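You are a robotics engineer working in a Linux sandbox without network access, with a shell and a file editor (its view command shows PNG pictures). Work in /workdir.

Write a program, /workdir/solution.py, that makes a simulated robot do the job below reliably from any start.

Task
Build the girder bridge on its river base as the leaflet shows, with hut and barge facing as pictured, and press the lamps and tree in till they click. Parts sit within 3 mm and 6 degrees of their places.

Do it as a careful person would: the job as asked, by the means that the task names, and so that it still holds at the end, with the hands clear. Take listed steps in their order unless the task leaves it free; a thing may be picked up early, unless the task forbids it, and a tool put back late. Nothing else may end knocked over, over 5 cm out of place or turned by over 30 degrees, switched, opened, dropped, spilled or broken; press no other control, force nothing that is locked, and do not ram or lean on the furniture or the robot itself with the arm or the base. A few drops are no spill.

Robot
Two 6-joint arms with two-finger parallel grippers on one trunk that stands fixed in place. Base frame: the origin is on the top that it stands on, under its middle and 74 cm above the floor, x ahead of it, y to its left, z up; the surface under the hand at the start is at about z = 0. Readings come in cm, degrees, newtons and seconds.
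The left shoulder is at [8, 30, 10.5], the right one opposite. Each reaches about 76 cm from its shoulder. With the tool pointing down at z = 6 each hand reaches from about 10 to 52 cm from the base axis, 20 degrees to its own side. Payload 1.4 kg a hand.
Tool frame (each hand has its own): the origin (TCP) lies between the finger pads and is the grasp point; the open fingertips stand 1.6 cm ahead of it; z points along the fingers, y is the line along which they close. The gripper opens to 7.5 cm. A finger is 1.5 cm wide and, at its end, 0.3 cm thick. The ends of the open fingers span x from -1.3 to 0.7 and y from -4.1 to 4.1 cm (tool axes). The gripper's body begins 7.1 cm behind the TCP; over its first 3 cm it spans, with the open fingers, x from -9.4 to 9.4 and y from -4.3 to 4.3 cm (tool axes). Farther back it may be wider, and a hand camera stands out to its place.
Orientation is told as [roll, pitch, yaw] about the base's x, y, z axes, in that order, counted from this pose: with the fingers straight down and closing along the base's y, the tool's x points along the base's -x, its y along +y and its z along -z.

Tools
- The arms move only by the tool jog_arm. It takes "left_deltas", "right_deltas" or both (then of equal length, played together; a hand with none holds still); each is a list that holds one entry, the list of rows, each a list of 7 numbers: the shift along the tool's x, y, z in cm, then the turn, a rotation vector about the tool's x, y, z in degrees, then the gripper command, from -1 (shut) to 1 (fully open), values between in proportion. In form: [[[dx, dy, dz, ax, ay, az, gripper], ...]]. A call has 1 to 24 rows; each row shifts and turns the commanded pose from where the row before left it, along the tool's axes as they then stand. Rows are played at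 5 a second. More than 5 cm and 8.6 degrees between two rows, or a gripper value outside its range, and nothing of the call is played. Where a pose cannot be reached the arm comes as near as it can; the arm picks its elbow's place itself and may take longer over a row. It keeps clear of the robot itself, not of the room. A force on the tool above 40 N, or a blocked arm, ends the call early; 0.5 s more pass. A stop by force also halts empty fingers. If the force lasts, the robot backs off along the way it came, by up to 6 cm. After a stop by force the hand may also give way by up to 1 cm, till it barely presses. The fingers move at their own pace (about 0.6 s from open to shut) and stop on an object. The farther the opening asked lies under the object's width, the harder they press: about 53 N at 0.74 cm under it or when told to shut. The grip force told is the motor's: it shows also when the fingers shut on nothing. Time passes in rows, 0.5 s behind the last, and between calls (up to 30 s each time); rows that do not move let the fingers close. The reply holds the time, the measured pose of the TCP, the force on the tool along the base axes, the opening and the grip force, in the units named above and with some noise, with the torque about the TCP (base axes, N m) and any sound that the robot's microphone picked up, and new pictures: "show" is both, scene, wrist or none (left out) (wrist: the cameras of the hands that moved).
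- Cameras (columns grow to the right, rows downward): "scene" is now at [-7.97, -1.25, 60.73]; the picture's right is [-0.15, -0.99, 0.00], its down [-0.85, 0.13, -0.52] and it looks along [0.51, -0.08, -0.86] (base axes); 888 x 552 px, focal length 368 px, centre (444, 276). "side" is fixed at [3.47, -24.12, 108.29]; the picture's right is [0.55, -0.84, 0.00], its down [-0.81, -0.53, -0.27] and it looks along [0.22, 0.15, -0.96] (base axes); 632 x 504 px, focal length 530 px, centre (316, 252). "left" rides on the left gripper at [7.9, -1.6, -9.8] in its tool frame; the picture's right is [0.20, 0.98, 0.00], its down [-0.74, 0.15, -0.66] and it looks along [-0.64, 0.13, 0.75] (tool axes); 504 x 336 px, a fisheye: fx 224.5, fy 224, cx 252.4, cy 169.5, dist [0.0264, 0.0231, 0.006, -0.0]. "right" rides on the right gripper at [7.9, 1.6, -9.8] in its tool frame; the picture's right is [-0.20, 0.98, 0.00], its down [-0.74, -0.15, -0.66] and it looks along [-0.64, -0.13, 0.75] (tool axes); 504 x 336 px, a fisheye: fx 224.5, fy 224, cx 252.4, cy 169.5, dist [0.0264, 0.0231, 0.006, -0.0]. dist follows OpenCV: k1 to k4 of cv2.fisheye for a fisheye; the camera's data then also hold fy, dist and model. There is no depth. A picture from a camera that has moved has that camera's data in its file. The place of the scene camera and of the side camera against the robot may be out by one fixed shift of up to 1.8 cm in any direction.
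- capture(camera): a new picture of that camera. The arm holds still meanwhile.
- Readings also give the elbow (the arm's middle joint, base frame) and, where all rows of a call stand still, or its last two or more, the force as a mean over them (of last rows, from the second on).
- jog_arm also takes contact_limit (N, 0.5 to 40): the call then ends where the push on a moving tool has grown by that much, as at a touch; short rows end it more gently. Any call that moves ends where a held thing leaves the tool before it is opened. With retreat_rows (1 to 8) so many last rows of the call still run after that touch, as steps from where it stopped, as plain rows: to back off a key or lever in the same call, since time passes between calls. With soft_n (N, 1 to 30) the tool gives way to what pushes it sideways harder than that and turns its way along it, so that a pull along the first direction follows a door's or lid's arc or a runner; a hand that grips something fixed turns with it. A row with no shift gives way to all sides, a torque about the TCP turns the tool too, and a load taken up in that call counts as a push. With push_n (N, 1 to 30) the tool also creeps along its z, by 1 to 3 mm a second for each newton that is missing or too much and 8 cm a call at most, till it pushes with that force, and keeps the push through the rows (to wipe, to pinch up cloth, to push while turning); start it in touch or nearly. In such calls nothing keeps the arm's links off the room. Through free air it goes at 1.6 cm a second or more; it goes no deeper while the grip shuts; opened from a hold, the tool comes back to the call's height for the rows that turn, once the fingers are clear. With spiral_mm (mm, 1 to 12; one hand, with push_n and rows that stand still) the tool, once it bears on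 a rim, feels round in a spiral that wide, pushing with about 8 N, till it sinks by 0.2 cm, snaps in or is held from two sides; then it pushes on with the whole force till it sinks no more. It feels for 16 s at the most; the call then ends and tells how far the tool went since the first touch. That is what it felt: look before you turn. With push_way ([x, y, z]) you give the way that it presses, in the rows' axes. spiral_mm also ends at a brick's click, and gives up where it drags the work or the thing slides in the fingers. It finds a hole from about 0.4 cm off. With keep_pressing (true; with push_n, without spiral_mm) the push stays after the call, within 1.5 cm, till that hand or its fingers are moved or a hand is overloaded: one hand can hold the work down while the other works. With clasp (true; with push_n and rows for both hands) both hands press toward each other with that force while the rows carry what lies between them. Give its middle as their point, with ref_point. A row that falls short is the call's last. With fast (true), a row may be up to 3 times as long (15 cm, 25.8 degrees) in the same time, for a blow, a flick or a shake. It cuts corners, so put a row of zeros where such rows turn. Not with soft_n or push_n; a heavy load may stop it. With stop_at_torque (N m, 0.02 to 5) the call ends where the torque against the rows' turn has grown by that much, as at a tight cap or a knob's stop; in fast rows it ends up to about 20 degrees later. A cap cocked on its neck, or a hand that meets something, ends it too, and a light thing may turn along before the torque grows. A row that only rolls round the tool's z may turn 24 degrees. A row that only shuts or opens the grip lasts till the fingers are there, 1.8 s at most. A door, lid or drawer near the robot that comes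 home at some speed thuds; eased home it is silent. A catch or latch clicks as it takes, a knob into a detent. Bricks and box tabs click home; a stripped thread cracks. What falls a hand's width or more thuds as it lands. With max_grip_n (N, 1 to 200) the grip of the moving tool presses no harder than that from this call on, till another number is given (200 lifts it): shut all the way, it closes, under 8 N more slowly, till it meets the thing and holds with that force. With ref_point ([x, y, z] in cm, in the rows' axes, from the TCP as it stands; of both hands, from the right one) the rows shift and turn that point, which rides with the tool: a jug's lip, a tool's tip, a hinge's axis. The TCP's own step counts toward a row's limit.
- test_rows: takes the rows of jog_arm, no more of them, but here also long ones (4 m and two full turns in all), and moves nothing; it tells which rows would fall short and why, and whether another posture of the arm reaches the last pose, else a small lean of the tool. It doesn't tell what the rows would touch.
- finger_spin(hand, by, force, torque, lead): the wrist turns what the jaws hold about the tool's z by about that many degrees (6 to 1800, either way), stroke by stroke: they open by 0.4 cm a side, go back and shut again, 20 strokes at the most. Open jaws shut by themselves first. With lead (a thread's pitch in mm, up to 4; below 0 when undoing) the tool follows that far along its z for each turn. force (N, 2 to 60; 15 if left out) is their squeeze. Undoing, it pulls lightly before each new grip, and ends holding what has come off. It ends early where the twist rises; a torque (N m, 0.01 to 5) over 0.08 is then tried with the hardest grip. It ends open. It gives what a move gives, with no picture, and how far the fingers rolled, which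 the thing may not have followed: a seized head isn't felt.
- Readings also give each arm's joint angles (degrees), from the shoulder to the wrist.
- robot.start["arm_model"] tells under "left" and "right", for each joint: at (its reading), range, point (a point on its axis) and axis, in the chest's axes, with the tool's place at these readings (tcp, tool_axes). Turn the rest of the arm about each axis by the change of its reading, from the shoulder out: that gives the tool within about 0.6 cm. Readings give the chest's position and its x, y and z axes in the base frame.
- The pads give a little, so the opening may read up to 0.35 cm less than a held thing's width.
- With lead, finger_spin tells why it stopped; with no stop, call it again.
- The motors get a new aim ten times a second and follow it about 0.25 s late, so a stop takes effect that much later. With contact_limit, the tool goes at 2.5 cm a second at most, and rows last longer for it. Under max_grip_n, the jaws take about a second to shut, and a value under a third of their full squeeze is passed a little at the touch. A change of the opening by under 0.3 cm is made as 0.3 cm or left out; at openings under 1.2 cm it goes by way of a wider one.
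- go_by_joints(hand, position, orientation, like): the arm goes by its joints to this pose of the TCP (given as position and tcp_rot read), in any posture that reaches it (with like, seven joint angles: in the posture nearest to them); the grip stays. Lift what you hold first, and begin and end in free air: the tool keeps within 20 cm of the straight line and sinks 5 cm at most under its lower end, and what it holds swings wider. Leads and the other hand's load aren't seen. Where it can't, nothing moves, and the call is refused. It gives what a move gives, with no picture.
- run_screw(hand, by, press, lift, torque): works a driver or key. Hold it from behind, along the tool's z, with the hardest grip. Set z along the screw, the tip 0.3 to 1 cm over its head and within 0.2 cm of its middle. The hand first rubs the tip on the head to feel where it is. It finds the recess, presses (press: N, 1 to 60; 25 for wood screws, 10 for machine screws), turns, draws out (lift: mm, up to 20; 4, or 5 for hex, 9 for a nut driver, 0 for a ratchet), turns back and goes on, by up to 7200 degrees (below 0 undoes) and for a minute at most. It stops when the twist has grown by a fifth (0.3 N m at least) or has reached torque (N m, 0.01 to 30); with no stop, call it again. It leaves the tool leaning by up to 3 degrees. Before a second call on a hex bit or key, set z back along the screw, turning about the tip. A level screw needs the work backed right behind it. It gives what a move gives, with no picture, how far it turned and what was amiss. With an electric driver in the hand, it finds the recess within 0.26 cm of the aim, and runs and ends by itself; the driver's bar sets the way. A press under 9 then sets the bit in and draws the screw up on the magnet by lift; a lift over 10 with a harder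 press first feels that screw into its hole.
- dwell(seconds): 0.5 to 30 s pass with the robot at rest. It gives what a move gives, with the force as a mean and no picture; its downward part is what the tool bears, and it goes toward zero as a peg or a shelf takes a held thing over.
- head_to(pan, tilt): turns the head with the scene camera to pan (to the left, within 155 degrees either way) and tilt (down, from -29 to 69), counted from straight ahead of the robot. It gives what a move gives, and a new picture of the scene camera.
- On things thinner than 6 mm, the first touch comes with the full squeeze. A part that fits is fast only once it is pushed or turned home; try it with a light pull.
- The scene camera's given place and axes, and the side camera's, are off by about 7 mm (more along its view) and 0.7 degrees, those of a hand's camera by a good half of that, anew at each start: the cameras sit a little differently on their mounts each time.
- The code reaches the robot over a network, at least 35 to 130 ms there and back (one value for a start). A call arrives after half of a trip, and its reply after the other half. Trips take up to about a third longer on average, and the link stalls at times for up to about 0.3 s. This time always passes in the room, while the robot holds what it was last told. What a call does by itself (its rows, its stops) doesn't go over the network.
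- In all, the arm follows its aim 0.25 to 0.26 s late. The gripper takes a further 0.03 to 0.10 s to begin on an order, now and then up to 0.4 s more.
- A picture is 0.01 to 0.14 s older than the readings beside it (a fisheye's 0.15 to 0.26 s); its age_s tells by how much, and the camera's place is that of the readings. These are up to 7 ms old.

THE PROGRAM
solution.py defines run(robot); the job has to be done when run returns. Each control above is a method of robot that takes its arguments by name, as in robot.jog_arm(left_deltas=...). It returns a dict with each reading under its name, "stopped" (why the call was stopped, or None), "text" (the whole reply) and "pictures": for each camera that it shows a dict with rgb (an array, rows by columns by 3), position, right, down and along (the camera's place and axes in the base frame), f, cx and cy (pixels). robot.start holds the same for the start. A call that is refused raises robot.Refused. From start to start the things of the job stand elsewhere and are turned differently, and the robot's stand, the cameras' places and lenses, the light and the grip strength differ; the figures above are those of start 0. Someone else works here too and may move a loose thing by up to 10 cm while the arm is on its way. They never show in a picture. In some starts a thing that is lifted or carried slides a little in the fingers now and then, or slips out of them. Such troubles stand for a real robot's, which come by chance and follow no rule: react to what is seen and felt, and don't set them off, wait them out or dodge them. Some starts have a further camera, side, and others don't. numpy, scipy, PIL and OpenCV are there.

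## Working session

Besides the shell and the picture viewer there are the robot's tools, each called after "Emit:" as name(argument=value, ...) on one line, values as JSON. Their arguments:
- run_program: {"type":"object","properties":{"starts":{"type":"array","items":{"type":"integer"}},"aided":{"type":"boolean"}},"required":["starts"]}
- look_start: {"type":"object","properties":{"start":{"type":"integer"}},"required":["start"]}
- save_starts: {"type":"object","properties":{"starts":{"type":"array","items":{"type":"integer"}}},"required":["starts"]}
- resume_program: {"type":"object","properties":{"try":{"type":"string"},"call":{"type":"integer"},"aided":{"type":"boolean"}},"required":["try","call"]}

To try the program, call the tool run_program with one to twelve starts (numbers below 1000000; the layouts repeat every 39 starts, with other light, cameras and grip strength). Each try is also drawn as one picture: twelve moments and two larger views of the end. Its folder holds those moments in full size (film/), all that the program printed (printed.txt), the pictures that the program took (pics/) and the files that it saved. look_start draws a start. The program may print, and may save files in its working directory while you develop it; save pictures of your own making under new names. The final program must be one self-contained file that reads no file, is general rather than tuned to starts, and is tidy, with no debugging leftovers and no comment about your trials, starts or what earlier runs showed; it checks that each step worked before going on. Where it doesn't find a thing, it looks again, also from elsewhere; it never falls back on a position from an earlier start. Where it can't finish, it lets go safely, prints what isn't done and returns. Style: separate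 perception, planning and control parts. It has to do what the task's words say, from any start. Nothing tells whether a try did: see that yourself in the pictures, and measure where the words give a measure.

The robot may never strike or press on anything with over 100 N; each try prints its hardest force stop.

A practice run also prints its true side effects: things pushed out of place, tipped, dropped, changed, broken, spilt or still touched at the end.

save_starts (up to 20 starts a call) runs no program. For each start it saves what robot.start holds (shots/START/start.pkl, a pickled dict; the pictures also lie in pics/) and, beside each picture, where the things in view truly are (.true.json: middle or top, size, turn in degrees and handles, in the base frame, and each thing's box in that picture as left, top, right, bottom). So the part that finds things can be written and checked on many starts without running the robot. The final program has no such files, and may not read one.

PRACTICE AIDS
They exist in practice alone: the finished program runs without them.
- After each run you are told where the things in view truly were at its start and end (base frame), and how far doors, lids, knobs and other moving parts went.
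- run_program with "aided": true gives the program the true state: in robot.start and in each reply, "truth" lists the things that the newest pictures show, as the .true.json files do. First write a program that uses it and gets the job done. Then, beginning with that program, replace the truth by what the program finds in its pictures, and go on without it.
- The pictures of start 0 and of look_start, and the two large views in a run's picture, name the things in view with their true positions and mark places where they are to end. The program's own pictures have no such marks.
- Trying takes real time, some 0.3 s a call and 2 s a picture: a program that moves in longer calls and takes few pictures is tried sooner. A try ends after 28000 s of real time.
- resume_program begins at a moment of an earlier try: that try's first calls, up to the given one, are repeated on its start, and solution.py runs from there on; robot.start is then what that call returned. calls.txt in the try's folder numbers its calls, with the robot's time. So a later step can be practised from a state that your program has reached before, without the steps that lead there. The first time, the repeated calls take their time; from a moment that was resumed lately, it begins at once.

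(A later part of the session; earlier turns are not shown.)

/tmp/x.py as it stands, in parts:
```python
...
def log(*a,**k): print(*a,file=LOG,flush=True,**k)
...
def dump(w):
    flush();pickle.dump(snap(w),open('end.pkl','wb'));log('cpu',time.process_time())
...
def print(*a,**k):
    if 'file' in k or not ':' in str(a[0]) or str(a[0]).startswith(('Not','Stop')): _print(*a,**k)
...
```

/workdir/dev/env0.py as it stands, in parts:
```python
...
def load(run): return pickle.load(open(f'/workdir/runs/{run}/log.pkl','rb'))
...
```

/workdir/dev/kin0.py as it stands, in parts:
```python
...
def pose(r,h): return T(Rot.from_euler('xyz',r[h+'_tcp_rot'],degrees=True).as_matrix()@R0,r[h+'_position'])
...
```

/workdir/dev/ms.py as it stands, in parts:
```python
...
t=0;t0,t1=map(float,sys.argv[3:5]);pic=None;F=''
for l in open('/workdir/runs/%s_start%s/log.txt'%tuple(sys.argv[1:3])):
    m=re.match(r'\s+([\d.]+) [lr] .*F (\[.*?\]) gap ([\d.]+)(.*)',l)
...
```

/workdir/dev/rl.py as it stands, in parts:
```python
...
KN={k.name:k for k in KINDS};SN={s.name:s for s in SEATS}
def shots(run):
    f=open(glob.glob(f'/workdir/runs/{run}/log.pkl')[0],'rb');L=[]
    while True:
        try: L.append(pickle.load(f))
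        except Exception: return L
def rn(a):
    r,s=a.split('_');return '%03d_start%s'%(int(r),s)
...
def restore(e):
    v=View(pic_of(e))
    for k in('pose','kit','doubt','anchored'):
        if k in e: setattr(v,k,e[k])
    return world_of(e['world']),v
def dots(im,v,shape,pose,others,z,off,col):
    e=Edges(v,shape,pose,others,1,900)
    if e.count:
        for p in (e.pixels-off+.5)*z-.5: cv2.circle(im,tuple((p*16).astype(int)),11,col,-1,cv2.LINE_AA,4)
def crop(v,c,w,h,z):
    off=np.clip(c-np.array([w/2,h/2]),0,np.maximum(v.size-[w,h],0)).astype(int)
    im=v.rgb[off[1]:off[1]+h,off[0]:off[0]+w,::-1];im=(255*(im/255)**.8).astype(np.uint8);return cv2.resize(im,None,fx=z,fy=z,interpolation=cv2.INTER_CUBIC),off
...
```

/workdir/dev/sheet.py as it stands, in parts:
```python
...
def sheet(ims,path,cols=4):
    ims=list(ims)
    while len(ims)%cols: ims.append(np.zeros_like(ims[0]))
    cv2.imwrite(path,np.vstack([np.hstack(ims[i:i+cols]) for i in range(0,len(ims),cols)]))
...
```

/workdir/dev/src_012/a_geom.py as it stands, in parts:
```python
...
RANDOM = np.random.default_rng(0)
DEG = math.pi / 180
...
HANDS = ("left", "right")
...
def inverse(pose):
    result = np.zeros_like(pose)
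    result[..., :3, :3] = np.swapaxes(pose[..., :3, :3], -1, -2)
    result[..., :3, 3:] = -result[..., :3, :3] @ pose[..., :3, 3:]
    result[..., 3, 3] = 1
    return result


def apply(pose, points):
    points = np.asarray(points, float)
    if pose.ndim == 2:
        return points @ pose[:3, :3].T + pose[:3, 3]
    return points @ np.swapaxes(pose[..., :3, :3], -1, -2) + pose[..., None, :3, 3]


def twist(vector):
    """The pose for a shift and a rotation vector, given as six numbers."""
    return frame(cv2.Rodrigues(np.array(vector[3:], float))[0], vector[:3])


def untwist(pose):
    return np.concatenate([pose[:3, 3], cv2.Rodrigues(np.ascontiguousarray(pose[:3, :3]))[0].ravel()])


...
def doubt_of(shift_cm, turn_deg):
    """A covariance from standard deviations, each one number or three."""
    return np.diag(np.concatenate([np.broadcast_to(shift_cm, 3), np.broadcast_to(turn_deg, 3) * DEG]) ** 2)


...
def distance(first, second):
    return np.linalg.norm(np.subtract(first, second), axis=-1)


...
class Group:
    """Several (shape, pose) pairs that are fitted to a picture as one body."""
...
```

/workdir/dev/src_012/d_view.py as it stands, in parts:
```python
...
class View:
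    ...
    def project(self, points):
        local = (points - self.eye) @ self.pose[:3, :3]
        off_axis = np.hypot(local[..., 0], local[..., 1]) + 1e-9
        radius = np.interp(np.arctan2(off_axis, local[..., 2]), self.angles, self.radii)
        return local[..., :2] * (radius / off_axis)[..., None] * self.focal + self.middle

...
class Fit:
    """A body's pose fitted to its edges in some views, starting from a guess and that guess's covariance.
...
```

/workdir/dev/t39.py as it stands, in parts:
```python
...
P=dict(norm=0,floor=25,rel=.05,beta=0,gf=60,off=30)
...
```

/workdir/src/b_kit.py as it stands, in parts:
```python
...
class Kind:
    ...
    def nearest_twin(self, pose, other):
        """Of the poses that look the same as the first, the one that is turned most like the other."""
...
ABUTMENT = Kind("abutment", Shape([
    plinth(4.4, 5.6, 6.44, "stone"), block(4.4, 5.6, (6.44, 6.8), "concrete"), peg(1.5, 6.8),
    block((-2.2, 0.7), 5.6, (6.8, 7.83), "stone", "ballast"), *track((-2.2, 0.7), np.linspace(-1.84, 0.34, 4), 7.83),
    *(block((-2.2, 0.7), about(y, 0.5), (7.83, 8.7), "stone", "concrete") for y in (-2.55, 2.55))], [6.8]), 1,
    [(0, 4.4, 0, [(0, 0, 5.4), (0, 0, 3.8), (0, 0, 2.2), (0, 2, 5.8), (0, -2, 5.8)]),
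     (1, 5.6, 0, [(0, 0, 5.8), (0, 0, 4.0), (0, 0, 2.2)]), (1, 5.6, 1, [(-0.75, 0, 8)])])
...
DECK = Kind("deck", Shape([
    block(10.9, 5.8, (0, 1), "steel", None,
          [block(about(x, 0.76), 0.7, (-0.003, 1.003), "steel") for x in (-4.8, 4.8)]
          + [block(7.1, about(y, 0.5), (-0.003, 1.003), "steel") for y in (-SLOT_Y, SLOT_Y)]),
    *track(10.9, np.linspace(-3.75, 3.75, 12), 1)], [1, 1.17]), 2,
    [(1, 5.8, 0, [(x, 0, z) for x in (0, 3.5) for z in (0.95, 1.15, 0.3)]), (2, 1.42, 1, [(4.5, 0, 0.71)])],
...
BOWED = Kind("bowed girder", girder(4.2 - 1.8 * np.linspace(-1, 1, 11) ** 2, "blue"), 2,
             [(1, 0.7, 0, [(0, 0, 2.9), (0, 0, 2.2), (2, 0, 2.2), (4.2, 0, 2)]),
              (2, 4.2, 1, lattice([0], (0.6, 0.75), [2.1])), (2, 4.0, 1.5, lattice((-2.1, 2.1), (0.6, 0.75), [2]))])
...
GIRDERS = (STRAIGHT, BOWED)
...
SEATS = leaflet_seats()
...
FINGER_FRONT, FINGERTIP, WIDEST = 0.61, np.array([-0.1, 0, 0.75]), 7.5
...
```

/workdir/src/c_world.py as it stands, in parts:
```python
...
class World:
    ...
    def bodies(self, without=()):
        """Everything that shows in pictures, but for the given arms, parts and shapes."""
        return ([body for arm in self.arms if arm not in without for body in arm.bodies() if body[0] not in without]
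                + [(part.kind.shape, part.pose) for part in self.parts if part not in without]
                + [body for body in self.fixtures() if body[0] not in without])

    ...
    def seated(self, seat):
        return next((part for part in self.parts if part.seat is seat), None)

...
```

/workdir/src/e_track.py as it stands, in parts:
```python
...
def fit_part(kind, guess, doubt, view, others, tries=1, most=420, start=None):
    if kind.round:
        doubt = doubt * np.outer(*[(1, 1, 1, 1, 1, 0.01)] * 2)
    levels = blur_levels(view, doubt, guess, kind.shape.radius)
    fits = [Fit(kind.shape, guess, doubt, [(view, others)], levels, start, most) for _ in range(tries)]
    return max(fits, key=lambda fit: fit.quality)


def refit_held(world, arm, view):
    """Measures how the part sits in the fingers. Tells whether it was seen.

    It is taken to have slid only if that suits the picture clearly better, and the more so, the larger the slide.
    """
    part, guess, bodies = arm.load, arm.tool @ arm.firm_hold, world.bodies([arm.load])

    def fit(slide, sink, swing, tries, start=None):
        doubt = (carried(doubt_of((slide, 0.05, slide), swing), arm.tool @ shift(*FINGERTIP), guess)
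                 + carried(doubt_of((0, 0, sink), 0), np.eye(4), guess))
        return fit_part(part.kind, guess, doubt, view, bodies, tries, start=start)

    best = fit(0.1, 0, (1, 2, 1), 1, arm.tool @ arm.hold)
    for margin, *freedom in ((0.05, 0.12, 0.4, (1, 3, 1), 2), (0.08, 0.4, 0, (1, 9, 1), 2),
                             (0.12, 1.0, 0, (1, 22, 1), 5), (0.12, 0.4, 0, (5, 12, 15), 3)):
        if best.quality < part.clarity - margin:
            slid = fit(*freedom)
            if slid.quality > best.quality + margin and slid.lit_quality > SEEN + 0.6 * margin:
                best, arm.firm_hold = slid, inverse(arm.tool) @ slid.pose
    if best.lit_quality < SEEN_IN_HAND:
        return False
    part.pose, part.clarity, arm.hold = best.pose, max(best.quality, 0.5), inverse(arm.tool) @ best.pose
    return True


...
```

View /workdir/v/a.png

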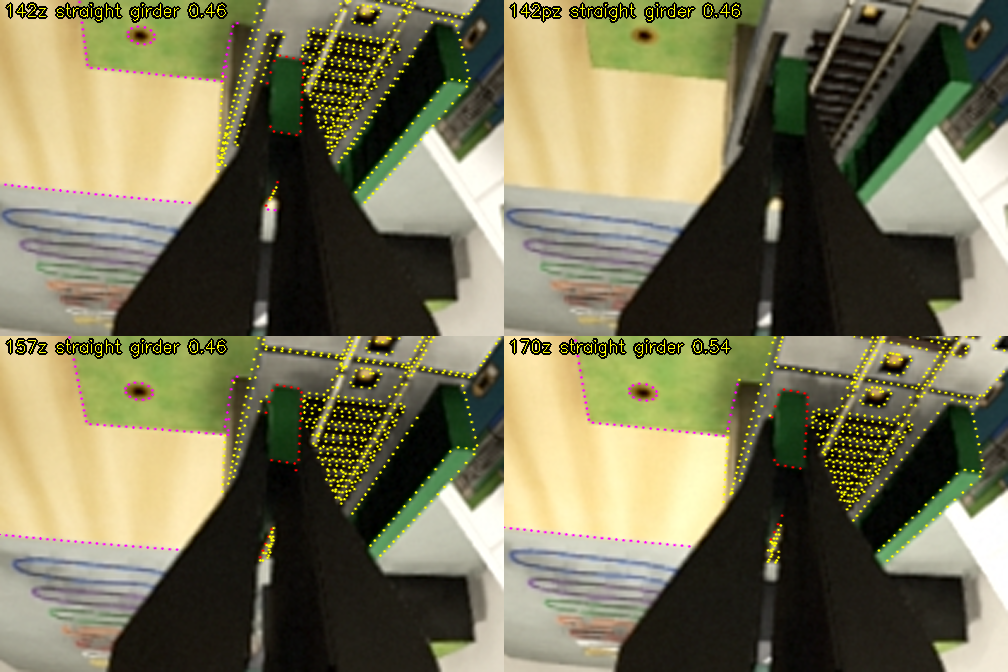

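```bash
cd /workdir; sed -n '/^class Edges/,$p' src/d_view.py
```

```text
class Edges:
    """The visible edges of one body in one view, and how well the picture matches each at offsets across it."""

    TAPS, REACH = 10, 16
    SMOOTH = cv2.getGaussianKernel(7, 1.35).T.astype(np.float32)

    def __init__(self, view, shape, pose, others, coarseness=1.0, most=420):
        self.step = 0.5 * coarseness
        bodies = shape.bodies(pose) + others
        self.members = len(bodies) - len(others)
        local, along = self._spread(view, shape, pose, bodies, coarseness, most)
        self.count = len(local)
        if not self.count:
            return
        pixels = view.project(apply(pose, local))
        tangent = unit(view.project(apply(pose, local + 0.01 * along)) - pixels)
        normal = np.stack([-tangent[:, 1], tangent[:, 0]], axis=1)
        expected, usable = self._expect(view, bodies, pixels, normal)
        self.count = int(usable.sum())
        if not self.count:
            return
        self.source, self.share = self.source[usable], self.share[usable]
        local, self.pixels, self.normal = local[usable], pixels[usable], normal[usable]
        self.match = self._compare(view, expected[usable], tangent[usable], coarseness)
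        moved = view.project(apply(pose, local[:, None] + 0.01 * np.eye(3))) - self.pixels[:, None]
        slope = np.einsum("nij,nj->ni", moved, self.normal) / 0.01
        self.jacobian = np.hstack([slope, np.cross(local, slope)])
        self.weight = 1 / (1 + np.bincount(self.source)[self.source] / 14)

    def _spread(self, view, shape, pose, bodies, coarseness, most):
        """Points evenly spread over the edges that the camera can see."""
        sight = apply(inverse(pose), view.eye) - shape.edges.mean(axis=1)
        facing = np.einsum("nij,nj->ni", shape.edge_normals, sight) >= 0
        sharp = np.einsum("ni,ni->n", shape.edge_normals[:, 0], shape.edge_normals[:, 1]) < 0.8
        along = shape.edges[:, 1] - shape.edges[:, 0]
        length = np.linalg.norm(np.cross(along, sight), axis=1) / np.sum(sight ** 2, axis=1) * view.focal[0]
        length = np.minimum(length, 900) * (facing.any(axis=1) & (sharp | ~facing.all(axis=1)))
        counts = np.floor(length / (3.0 * coarseness) + 0.4).astype(int)
        source = np.repeat(np.arange(len(counts)), counts)
        share = (np.arange(len(source)) - (np.cumsum(counts) - counts)[source] + 0.5) / counts[source]
        local = shape.edges[source, 0] + share[:, None] * along[source]
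        points = apply(pose, local)
        keep = np.flatnonzero(view.covers(view.project(points), 3 * coarseness))
        sight = points[keep] - view.eye
        distance = np.linalg.norm(sight, axis=1)
        keep = keep[cast(bodies, view.eye, sight / distance[:, None])[0] * (distance - 0.03) < 1]
        self.thinning = max(len(keep) / most, 1)
        if len(keep) > most:
            keep = keep[np.linspace(0, len(keep) - 1, most).astype(int)]
        self.source, self.share = source[keep], share[keep]
        return local[keep], unit(along[source[keep]])

    def _expect(self, view, bodies, pixels, normal):
        """The colour steps that the body's own edges should make along a short line across each point."""
        across = (np.arange(self.TAPS) - (self.TAPS - 1) / 2) * self.step
        rays = view.rays(pixels[:, None] + across[:, None] * normal[:, None]).reshape(-1, 3)
        nearness, owner, paint, facing = cast(bodies, view.eye, rays)
        nearness, owner, paint, upward = (a.reshape(-1, self.TAPS) for a in (nearness, owner, paint, facing[:, 2]))
        own = (owner >= 0) & (owner < self.members)
        steps = np.diff(shade(paint, upward) @ View.OPPONENT.T, axis=1)
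        distance = 1 / (nearness + 1e-6) - 0.25 * own
        steps *= np.where(distance[:, 1:] < distance[:, :-1], own[:, 1:], own[:, :-1])[..., None]
        usable = np.linalg.norm(steps[:, self.TAPS // 2 - 1], axis=1) > 22
        padded = np.pad(steps, ((0, 0), (1, 1), (0, 0))).astype(np.float32)
        return cv2.filter2D(padded, -1, self.SMOOTH, borderType=cv2.BORDER_CONSTANT), usable

    def _compare(self, view, expected, tangent, coarseness):
        """The match at each offset. A step between other colours, as shadows make them, counts for less."""
        width = expected.shape[1]
        half = self.REACH + (width + 1) // 2
        across = (np.arange(2 * half) - half + 0.5) * self.step
        lines = self.pixels[:, None] + across[:, None] * self.normal[:, None]
        sideways = np.array([-1.0, 0, 1.0])[:, None, None, None] * coarseness * tangent[:, None]
        colours = view.sample((lines + sideways).reshape(-1, 2 * half, 2), 0.55 * math.sqrt(coarseness ** 2 - 1))
        colours = colours.reshape(3, -1, 2 * half, 3).mean(axis=0)
        self.light = np.clip((colours[:, half - 6:half + 6].max(axis=(1, 2)) - 20) / 60, 0.15, 1)
        steps = np.diff(colours @ View.OPPONENT.T, axis=1)
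        taper = np.hanning(width + 4)[2:-2].astype(np.float32)
        windows = np.lib.stride_tricks.sliding_window_view
        product = np.einsum("nocw,nwc->no", windows(steps, width, axis=1), expected * taper[:, None])
        seen = windows(np.sum(steps ** 2, axis=2), width, axis=1) @ taper
        wanted = (np.sum(expected ** 2, axis=2) @ taper)[:, None]
        as_painted = np.maximum(product / np.sqrt(wanted * (seen + 25 + 0.05 * wanted)), 0) ** 2
        bump = np.pad(self.SMOOTH[0], 2)
        any_step = np.sum((windows(steps, width, axis=1) @ (bump * taper)) ** 2, axis=2) / (bump ** 2 @ taper)
        return as_painted + 0.6 * np.maximum(any_step / (seen + 25) - as_painted, 0)

    def score(self, twists, blur):
        """How well the picture agrees with each of many small moves of the body."""
        table = cv2.GaussianBlur(self.match, (0, 1), blur) * (1 + blur / 2.5) ** 0.8 if blur else self.match
        table = np.pad(table, ((0, 0), (1, 1)), constant_values=0.1)
        offsets = (twists @ self.jacobian.T / self.step + self.REACH + 1.5).astype(int)
        return table.ravel()[np.clip(offsets, 0, table.shape[1] - 1) + np.arange(self.count) * table.shape[1]] @ self.weight

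    def peaks(self, move):
        """For each point: the offset in pixels of the nearest matching edge, and how far it is to be trusted."""
        aim = self.jacobian @ move / self.step + self.REACH
        before, here, after = self.match[:, :-2], self.match[:, 1:-1], self.match[:, 2:]
        bend = np.minimum(before + after - 2 * here, -1e-6)
        place = np.arange(1, 2 * self.REACH) + np.clip((before - after) / (2 * bend), -1, 1)
        trust = ((here >= before) & (here > after)) * here / (1 + ((place - aim[:, None]) / 1.8) ** 2) ** 2
        rows, best = np.arange(self.count), trust.argmax(axis=1)
        return (place[rows, best] - self.REACH) * self.step, trust[rows, best]


class Fit:
    """A body's pose fitted to its edges in some views, starting from a guess and that guess's covariance.

    sights are (view, other bodies) pairs. The result has pose, information (what the pictures alone tell,
    in the body's axes), covariance, support (the number of edge points), quality (0 to 1), and lit_quality,
    in which edges that lie in the dark count for little.
    """

    PIXEL_NOISE = 0.5

    def __init__(self, shape, guess, doubt, sights, levels=(1.0, 1.0), start=None, most=420):
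        self.pose = guess if start is None else start
        self.information, self.covariance = np.zeros((6, 6)), doubt
        stiffness = np.linalg.inv(doubt)
        for number, level in enumerate(levels):
            found = [Edges(view, shape, self.pose, others, level, most) for view, others in sights]
            self.edges = [edges for edges in found if edges.count]
            self.support = sum(edges.count * edges.thinning for edges in self.edges)
            if self.support < 6:
                self.quality = self.lit_quality = 0.0
                continue
            home = untwist(inverse(self.pose) @ guess)
            searching = number == 0 or level != levels[number - 1]
            move = self._search(home, doubt * 0.3 ** number, stiffness) if searching else np.zeros(6)
            self.pose = self.pose @ twist(self._settle(move, home, stiffness))

    def _search(self, home, doubt, stiffness):
        """A narrowing random search for the move that suits the pictures best."""
        mean, spread = np.zeros(6), doubt
        for blur in (3.0, 2.2, 1.5, 1.0, 0.6):
            moves = mean + RANDOM.standard_normal((260, 6)) @ np.linalg.cholesky(spread).T
            moves[0], moves[1] = mean, 0
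            scores = sum(edges.score(moves, blur) for edges in self.edges)
            scores -= 0.25 * np.sum((moves - home) @ stiffness * (moves - home), axis=1)
            best = moves[np.argsort(-scores)[:16]]
            mean = best[:5].mean(axis=0)
            spread = (best - mean).T @ (best - mean) / len(best) + 0.02 * spread
        return best[0]

    def _settle(self, move, home, stiffness):
        """Robust least squares on the nearest matching edges."""
        for _ in range(5):
            information, pull, trusts = np.zeros((6, 6)), np.zeros(6), []
            for edges in self.edges:
                offsets, trust = edges.peaks(move)
                weighted = edges.jacobian.T * (trust * edges.weight / (2 * edges.step * self.PIXEL_NOISE) ** 2)
                information, pull = information + weighted @ edges.jacobian, pull + weighted @ offsets
                trusts.append([trust, edges.weight, edges.light])
            self.covariance = np.linalg.inv(information + stiffness)
            move = self.covariance @ (pull + stiffness @ home)
        trust, weight, light = np.hstack(trusts)
        self.quality, self.lit_quality = np.average(trust, weights=weight), np.average(trust, weights=weight * light)
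        self.information = information
        return move
```

```bash
cd /workdir/dev; cat > t75.py <<'P'
"""head-camera accuracy on seated girders"""
from rl import *
R=[];ims=[]
for d in sorted(glob.glob('/workdir/runs/015_start*')):
    L=[e for e in shots(d.split('/')[-1]) if e['hand'] is None];row=[]
    for e in L:
        w,v=restore(e);G=[p for p in w.parts if p.seat and p.kind in GIRDERS]
        if not G or w.seated(SN['barge']): continue
        p=max(G,key=lambda p:SEATS.index(p.seat));P=p.seat.pose
        others=[q for q in w.parts if q.seat and q is not p and q.kind in (DECK,ABUTMENT,*GIRDERS)]
        g=Fit(Group([(q.kind.shape,inverse(P)@q.pose) for q in others]),P,doubt_of(.15,.3),[(v,w.bodies(others))],(1.5,1,1))
        out=[]
        for k in range(4):
            guess=g.pose@twist(RANDOM.normal(0,1,6)*[.3,0,.15,0,2*DEG,0])
            f=fit_part(p.kind,guess,doubt_of((.5,.03,.3),(.5,4,.3)),v,w.bodies([p]),3)
            out.append([*(untwist(inverse(g.pose)@f.pose)[[0,2,4]]/[.1,.1,DEG]),f.quality,g.quality,untwist(inverse(P)@g.pose)[0]*10])
        row+=out
        if len(G)==6 and len(ims)<6: ims.append(crop(v,v.project(P[:3,3]),200,80,3)[0])
    a=np.array(row);print(d[-3:],len(a),'mean',a.mean(0).round(2),'sd',a.std(0).round(2),'max',abs(a[:,:3]).max(0).round(1))
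sheet(ims,'/workdir/v/a.png',2)
P
python t75.py
```

```text
157 32 mean [ 0.5  -0.09  0.51  0.38  0.44 -0.32] sd [1.24 0.18 0.6  0.04 0.03 0.19] max [4.3 0.3 1.3]
160 24 mean [-0.45  0.05  0.04  0.42  0.49  0.24] sd [1.01 0.51 0.36 0.03 0.03 0.15] max [2.  0.8 0.8]
164 24 mean [-0.39 -0.02 -0.03  0.43  0.5  -0.36] sd [1.77 0.31 0.57 0.05 0.03 0.34] max [6.7 0.7 1.4]
168 24 mean [-0.06 -0.03 -0.03  0.42  0.46 -0.21] sd [1.71 0.27 0.4  0.05 0.02 0.19] max [6.7 0.5 0.9]
171 28 mean [-0.04 -0.29  0.35  0.43  0.52 -0.08] sd [1.4  0.37 1.29 0.19 0.02 0.57] max [4.4 1.2 5.6]
172 24 mean [-0.7   0.05  0.29  0.43  0.47  0.23] sd [1.61 0.41 0.67 0.04 0.02 0.15] max [3.  0.8 2.1]
175 24 mean [-0.36 -0.03 -0.15  0.39  0.41 -0.18] sd [1.07 0.47 0.86 0.06 0.02 0.08] max [3.5 1.3 2.4]
179 24 mean [ 0.67 -0.28 -0.15  0.46  0.45  0.29] sd [1.84 0.44 0.46 0.04 0.02 0.15] max [4.7 1.2 1.1]
182 24 mean [ 0.21 -0.17 -0.15  0.42  0.48  0.06] sd [2.   0.21 0.4  0.03 0.03 0.12] max [3.8 0.6 0.9]
189 24 mean [ 0.43 -0.3   0.17  0.45  0.45  0.04] sd [1.66 0.5  0.82 0.03 0.03 0.1 ] max [5.3 1.6 2.3]
190 24 mean [-1.16  0.1   0.01  0.38  0.51  0.18] sd [1.5  0.4  0.54 0.02 0.03 0.19] max [3.1 0.7 1.1]
191 80 mean [ 0.68 -0.03  0.09  0.44  0.42  0.6 ] sd [0.37 0.17 0.54 0.03 0.05 0.46] max [1.3 0.4 2.1]
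```

View /workdir/v/a.png

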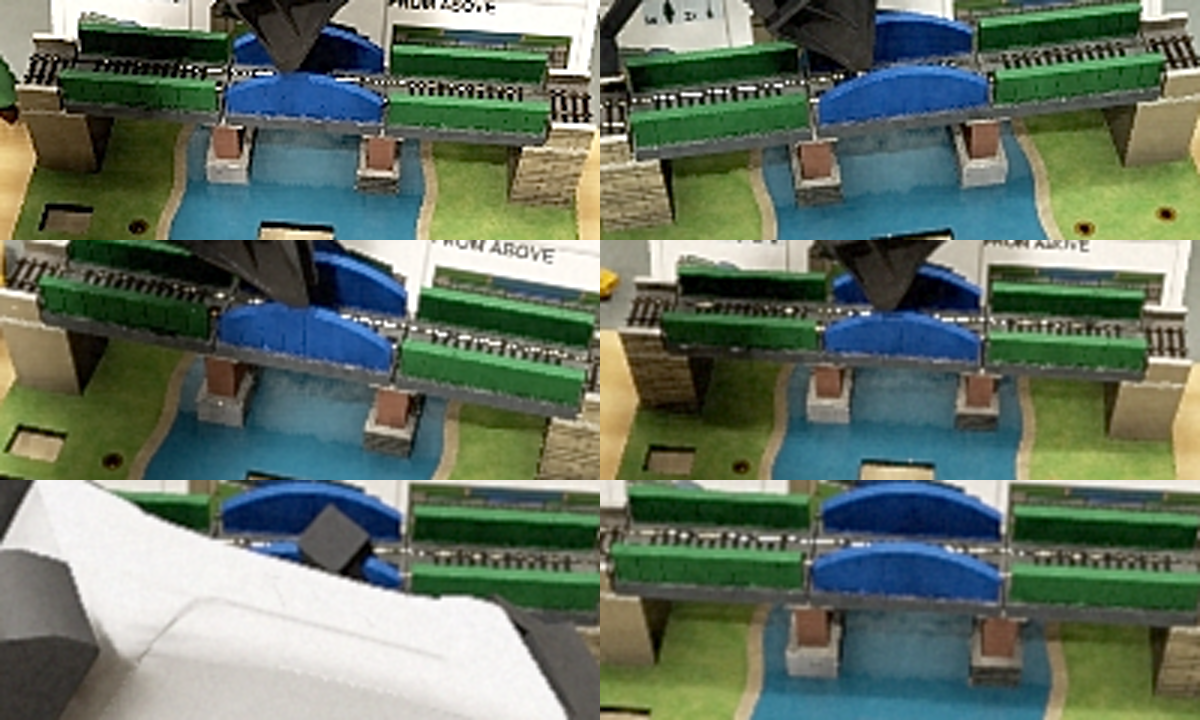

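```bash
cd /workdir/dev; ls ../runs/015_start168/film | tr '\n' ' '; cat > t76.py <<'P'
from rl import *
L=shots(rn('15_168'));ims=[]
for i in (139,140,141,142,143,145,146,157,160,162,166,167,168,169,170,171):
    w,v=restore(L[i]);a=w.arms[0]
    if a.load is None: continue
    g=inverse(a.hold);T=inverse(v.kit)@a.tool
    print(i,'tip in part',apply(g,FINGERTIP).round(2),'tilt in part %.1f'%np.degrees(np.arctan2(g[0,2],-g[2,2])),'tip in kit',apply(T,FINGERTIP).round(2),'tilt %.1f'%np.degrees(np.arctan2(T[1,2],-T[2,2])))
    if i in(141,142,143,145,146,166,168,171):
        im,off=crop(v,np.array([258,135]),36,100,5);ims.append(lab((255*(im/255)**.6).astype(np.uint8),str(i)))
sheet(ims,'/workdir/v/a.png',8)
P
python t76.py
```

```text
00_0s.png 01_37s.png 02_119s.png 03_173s.png 04_278s.png 05_375s.png 06_526s.png 07_678s.png 08_817s.png 09_941s.png 10_1113s.png 11_1271s.png 141 tip in part [4.04 0.   2.24] tilt in part -20.1 tip in kit [-16.31  31.05   8.06] tilt 20.1
142 tip in part [ 4.1  -0.02  2.22] tilt in part -20.3 tip in kit [ 0.35 -6.94 13.33] tilt -20.3
143 tip in part [ 4.09 -0.01  2.22] tilt in part -20.3 tip in kit [ 0.38 -6.9  12.11] tilt -20.0
145 tip in part [4.04 0.   2.17] tilt in part -19.3 tip in kit [ 0.42 -7.03 12.26] tilt -19.4
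146 tip in part [4.04 0.01 2.16] tilt in part -19.3 tip in kit [ 0.41 -7.01 11.92] tilt -19.8
157 tip in part [4.03 0.01 2.15] tilt in part -19.2 tip in kit [ 0.5  -7.07 11.85] tilt -19.8
160 tip in part [4.04 0.01 2.16] tilt in part -19.1 tip in kit [ 0.44 -6.79 11.96] tilt -19.5
162 tip in part [ 4.02 -0.    2.15] tilt in part -18.8 tip in kit [ 0.34 -7.33 11.93] tilt -19.5
166 tip in part [4.03 0.   2.15] tilt in part -19.0 tip in kit [ 0.35 -7.02 11.88] tilt -20.0
167 tip in part [4.03 0.01 2.16] tilt in part -18.9 tip in kit [ 0.27 -7.1  13.23] tilt -19.9
168 tip in part [ 4.07 -0.02  2.19] tilt in part -19.8 tip in kit [ 0.3  -6.92 12.95] tilt -19.6
169 tip in part [4.21 0.01 2.31] tilt in part -20.9 tip in kit [ 0.42 -6.81 12.34] tilt -20.4
170 tip in part [4.25 0.   2.33] tilt in part -20.9 tip in kit [ 0.39 -6.85 11.61] tilt -21.4
171 tip in part [4.23 0.01 2.32] tilt in part -20.7 tip in kit [ 0.39 -6.85 11.16] tilt -21.4
```

View /workdir/v/a.png

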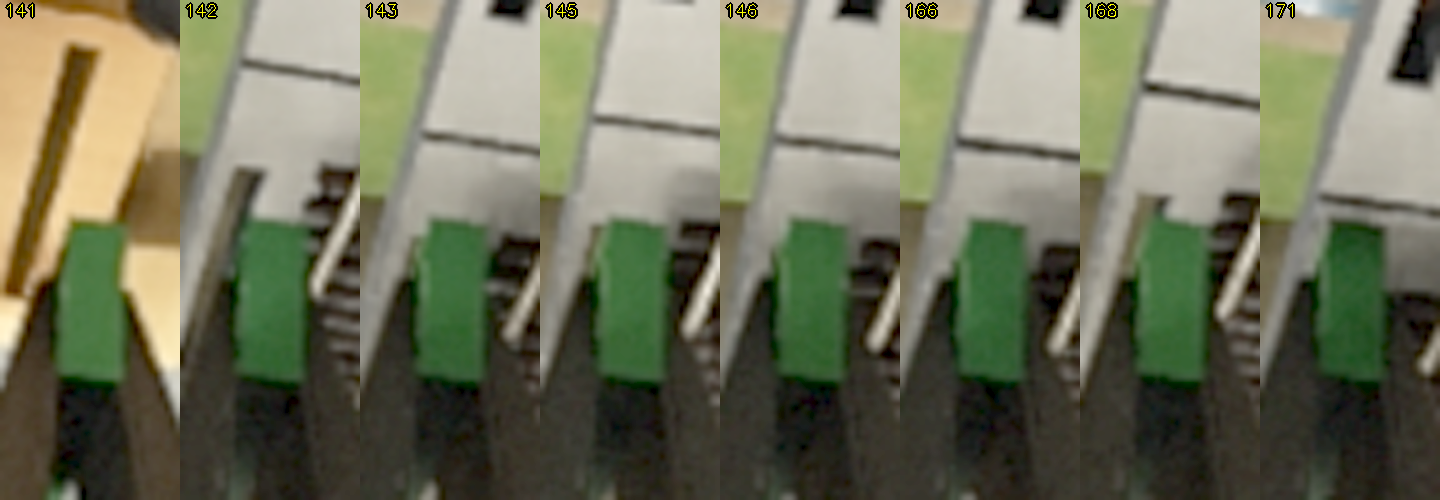

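```bash
cd /workdir/dev; cat > t77.py <<'P'
"""at the last measure of each insertion: misfit with fitted hold vs the hold as gripped"""
from rl import *
import re
out=[]
for d in sorted(glob.glob('/workdir/runs/01[245]_start*')):
    L=shots(d.split('/')[-1]);pic=None;last=None;first=None
    for l in open(d+'/log.txt'):
        if 'picture' in l: pic=int(l.split()[1])
        elif l.startswith('PLAN'): plan=l;last=None;n=0
        elif 'misfit' in l: last=pic;n+=1
        elif ' SEATED' in l and last:
            e=L[last];W=e['world'];h=HANDS.index(e['hand']);a=W['arms'][h];w,v=restore(e);arm=w.arms[h];k=arm.load.kind
            j=last
            while L[j-1]['world']['arms'][h]['load'] is not None: j-=1
            grip=L[j]['world']['arms'][h]['firm_hold']
            g=[f for f in e['fits'] if f[0]=='group'][-1];f=max([f for f in e['fits'] if f[0]==k.name],key=lambda f:f[2])
            out.append(dict(run=d.split('/')[-1],kind=k.name,seat=l.split('SEATED ')[1].strip(),tool=arm.tool,grip=grip,firm=a['firm_hold'],fit=f[1],target=g[1],q=g[2],n=n,pic=last,j=j,plan=plan,hand=e['hand']));last=None
pickle.dump(out,open('fin.pkl','wb'))
P
python t77.py; cat > t78.py <<'P'
from rl import *
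O=pickle.load(open('fin.pkl','rb'))
def rel(o,P): k=KN[o['kind']];return untwist(inverse(k.nearest_twin(o['target'],P))@P)/[.1,.1,.1,DEG,DEG,DEG]
for kind in KN:
  for name,sel in (('mid',lambda x:abs(x)<1),('2',lambda x:1<=abs(x)<3),('end',lambda x:abs(x)>=3)):
    S=[o for o in O if o['kind']==kind and '*' not in o['plan'] and sel(apply(inverse(o['grip']),FINGERTIP)[0]*('gird' in kind))]
    if len(S)<3: continue
    print(kind,name,len(S))
    for n,f in (('fit ',lambda o:o['fit']),('grip',lambda o:o['tool']@o['grip'])):
        a=np.array([rel(o,f(o)) for o in S]);print('   ',n,'rms',np.sqrt((a**2).mean(0)).round(2),'p90',np.percentile(abs(a),90,axis=0).round(1),'max',abs(a).max(0).round(1))
P
python t78.py
```

```text
footing mid 56
    fit  rms [0.37 0.43 0.62 1.27 0.31 0.34] p90 [0.5 0.6 0.6 0.4 0.5 0.3] max [1.4 1.6 3.6 9.4 1.1 2.2]
    grip rms [0.7  0.73 0.95 0.63 0.83 0.25] p90 [1.3 1.2 1.2 0.6 0.7 0.4] max [2.  2.3 4.7 3.8 4.8 0.6]
abutment mid 56
    fit  rms [0.51 0.38 0.4  0.19 0.27 0.23] p90 [0.8 0.6 0.7 0.3 0.5 0.3] max [1.3 1.2 1.  0.5 0.7 0.8]
    grip rms [1.06 0.73 2.71 0.43 1.07 0.39] p90 [1.6 1.3 1.2 0.5 0.9 0.7] max [ 3.2  1.8 16.9  2.3  5.7  1.2]
pier mid 55
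    fit  rms [0.45 0.48 0.7  0.31 0.69 0.41] p90 [0.6 0.8 0.7 0.5 1.1 0.6] max [2.  1.3 4.  0.8 2.8 1.3]
    grip rms [2.32 1.   1.56 0.79 2.71 0.53] p90 [1.2 1.6 1.1 0.7 1.4 0.8] max [16.2  3.8 10.5  4.6 19.1  2. ]
deck mid 80
    fit  rms [0.4  0.28 0.38 0.25 0.31 0.23] p90 [0.6 0.4 0.6 0.4 0.5 0.3] max [1.2 0.7 1.2 0.7 0.8 0.9]
    grip rms [1.17 0.5  2.23 0.62 2.67 0.54] p90 [1.7 0.7 1.8 0.9 1.3 0.6] max [ 6.   1.8 16.   2.4 22.6  3.5]
straight girder mid 62
    fit  rms [0.55 0.27 1.14 0.42 0.6  0.22] p90 [0.7 0.4 2.1 0.7 0.8 0.4] max [1.6 0.8 3.9 1.4 2.8 0.7]
    grip rms [0.67 0.4  1.25 0.46 0.53 0.24] p90 [1.  0.6 2.2 0.7 0.8 0.4] max [2.1 1.  4.8 1.  1.6 0.7]
straight girder 2 15
    fit  rms [0.7  0.48 1.31 0.47 1.08 0.59] p90 [1.  0.8 1.9 0.7 1.8 0.9] max [2.1 1.1 3.5 0.8 2.9 1.5]
    grip rms [0.94 0.33 1.28 0.63 1.39 0.41] p90 [1.5 0.6 2.4 0.9 2.6 0.7] max [2.1 0.6 3.4 1.  3.5 0.9]
straight girder end 18
    fit  rms [1.08 0.62 1.31 0.55 0.99 0.46] p90 [1.8 0.9 2.4 1.  1.2 0.7] max [2.3 1.8 3.2 1.4 3.1 1.1]
    grip rms [1.07 0.46 1.88 0.36 1.04 0.34] p90 [1.7 0.7 2.8 0.6 1.4 0.5] max [3.  1.2 5.4 0.7 3.  1. ]
bowed girder mid 46
    fit  rms [0.98 0.42 1.67 0.62 0.89 0.33] p90 [1.7 0.6 2.  0.9 1.7 0.6] max [3.2 1.2 5.4 2.  2.5 0.8]
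    grip rms [1.56 0.35 1.88 0.49 0.99 0.23] p90 [1.2 0.6 2.5 0.7 1.2 0.3] max [9.6 0.8 7.9 1.5 3.9 0.7]
barge mid 22
    fit  rms [0.67 0.69 0.57 1.   0.44 0.49] p90 [1.1 1.  0.8 1.8 0.6 0.6] max [1.9 1.8 1.7 2.8 1.3 1.9]
    grip rms [0.63 1.6  0.56 0.73 0.52 0.46] p90 [1.  1.4 0.9 1.1 0.8 0.7] max [1.4 6.  1.3 1.7 1.2 1.3]
hut mid 21
    fit  rms [0.54 0.66 0.33 0.5  0.37 0.25] p90 [1.  0.8 0.5 0.9 0.5 0.4] max [1.2 2.3 1.  1.2 1.  0.6]
    grip rms [0.58 0.91 0.85 0.59 0.44 0.39] p90 [0.8 1.3 1.3 0.8 0.7 0.7] max [1.5 2.1 1.6 1.5 1.  0.9]
tree mid 20
    fit  rms [2.15 0.69 3.06 0.43 1.39 0.  ] p90 [1.5 0.5 3.9 0.7 1.9 0. ] max [8.3 2.8 5.6 1.2 3.7 0. ]
    grip rms [1.41 0.79 2.18 1.19 1.51 0.  ] p90 [2.3 1.2 3.2 2.3 2.4 0. ] max [2.9 1.8 4.2 2.9 3.6 0. ]
```

```bash
cd /workdir/dev; awk '/^PLAN front middle/{f++} f==1{print; if(/picture 198/)exit}' ../runs/015_start191/log.txt | grep -v "fit land" | cut -c1-100 | tail -32; cat > t76.py <<'P'
from rl import *
L=shots(rn('15_191'));ims=[]
for i in (194,195,196,197,200,188):
    w,v=restore(L[i]);a=w.arms[1]
    im,off=crop(v,np.array([250,160]),62,130,4);im=(255*(im/255)**.6).astype(np.uint8)
    f=max([f for f in L[i]['fits'] if f[0]=='bowed girder'],key=lambda f:f[2]);p=min(w.parts,key=lambda p:distance(p.pose[:3,3],f[1][:3,3]))
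    dots(im,v,BOWED.shape,f[1],w.bodies([p]),4,off,(0,0,255));ims.append(lab(im,str(i)))
sheet(ims,'/workdir/v/a.png',6)
P
python t76.py
```

```text
    picture 195 right cpu 149
      fit bowed girder q0.45 n80/0.49 [-1.05 -0.75  0.13 -0.92  0.02 -0.53]
      fit bowed girder q0.45 n80/0.49 [-1.25 -0.72  0.18 -0.91  0.05 -0.55]
      fit bowed girder q0.45 n80/0.49 [-1.24 -0.72  0.17 -0.91  0.05 -0.54]
      fit bowed girder q0.45 n80/0.49 [-1.82 -0.7   0.3  -0.9   0.19 -0.63]
      fit bowed girder q0.45 n80/0.49 [-1.81 -0.7   0.3  -0.89  0.19 -0.63]
      fit bowed girder q0.45 n81/0.49 [-1.91 -0.7   0.33 -0.9   0.21 -0.65]
      fit bowed girder q0.45 n81/0.49 [-1.91 -0.69  0.33 -0.88  0.2  -0.65]
      fit bowed girder q0.45 n81/0.49 [-1.89 -0.7   0.32 -0.9   0.2  -0.64]
      fit bowed girder q0.45 n81/0.49 [-1.9  -0.69  0.32 -0.88  0.21 -0.65]
      fit bowed girder q0.45 n81/0.49 [-1.91 -0.69  0.32 -0.9   0.21 -0.64]
      fit bowed girder q0.45 n80/0.50 [-1.76 -0.97  0.29 -1.22  0.17 -0.78]
      fit bowed girder q0.46 n80/0.50 [-1.68 -1.03  0.28 -1.29  0.16 -0.81]
      fit bowed girder q0.46 n80/0.50 [-1.73 -1.03  0.29 -1.31  0.17 -0.8 ]
   1122.8 r 13 miss [-2.53  1.44 -0.84] F [ 2. -0.  1.] gap 0.59
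    picture 196 right cpu 150
      fit bowed girder q0.44 n73/0.49 [-1.27 -0.96  0.18 -1.13  0.07 -0.51]
      fit bowed girder q0.45 n73/0.49 [-1.52 -0.95  0.24 -1.13  0.12 -0.53]
      fit bowed girder q0.45 n73/0.49 [-1.54 -0.94  0.25 -1.13  0.13 -0.53]
      fit group q0.19 n546/0.28 [ 1.06  0.46  0.41 -0.08  0.11 -0.07]
  misfit [ 2.11 10.61 10.95] [-2.05 -0.07 10.78] [ 0.36 -0.29  0.12]
   1125.4 r 5 miss [0.52 0.73 1.24] F [ 2. -0.  1.] gap 0.59
    picture 197 right cpu 150
      fit bowed girder q0.39 n73/0.41 [-2.09 -0.33  0.27 -0.42  0.31 -0.37]
      fit bowed girder q0.42 n74/0.45 [-2.84 -0.28  0.42 -0.44  0.48 -0.46]
      fit bowed girder q0.42 n74/0.45 [-2.87 -0.26  0.43 -0.44  0.48 -0.44]
      fit bowed girder q0.48 n78/0.53 [-5.88 -0.03  0.84 -0.46  1.3  -0.71]
      fit bowed girder q0.48 n78/0.53 [-5.91 -0.03  0.84 -0.46  1.31 -0.72]
      fit group q0.20 n554/0.32 [ 0.95  0.59  0.3  -0.03  0.14  0.01]
  misfit [ 3.35 13.49 14.52] [-0.43 -3.34 14.01] [ 0.9   0.87 -0.08]
   1127.8 r 4 miss [-0.64 -0.8  -1.16] F [ 2. -0.  1.] gap 0.59
    picture 198 right cpu 151
```

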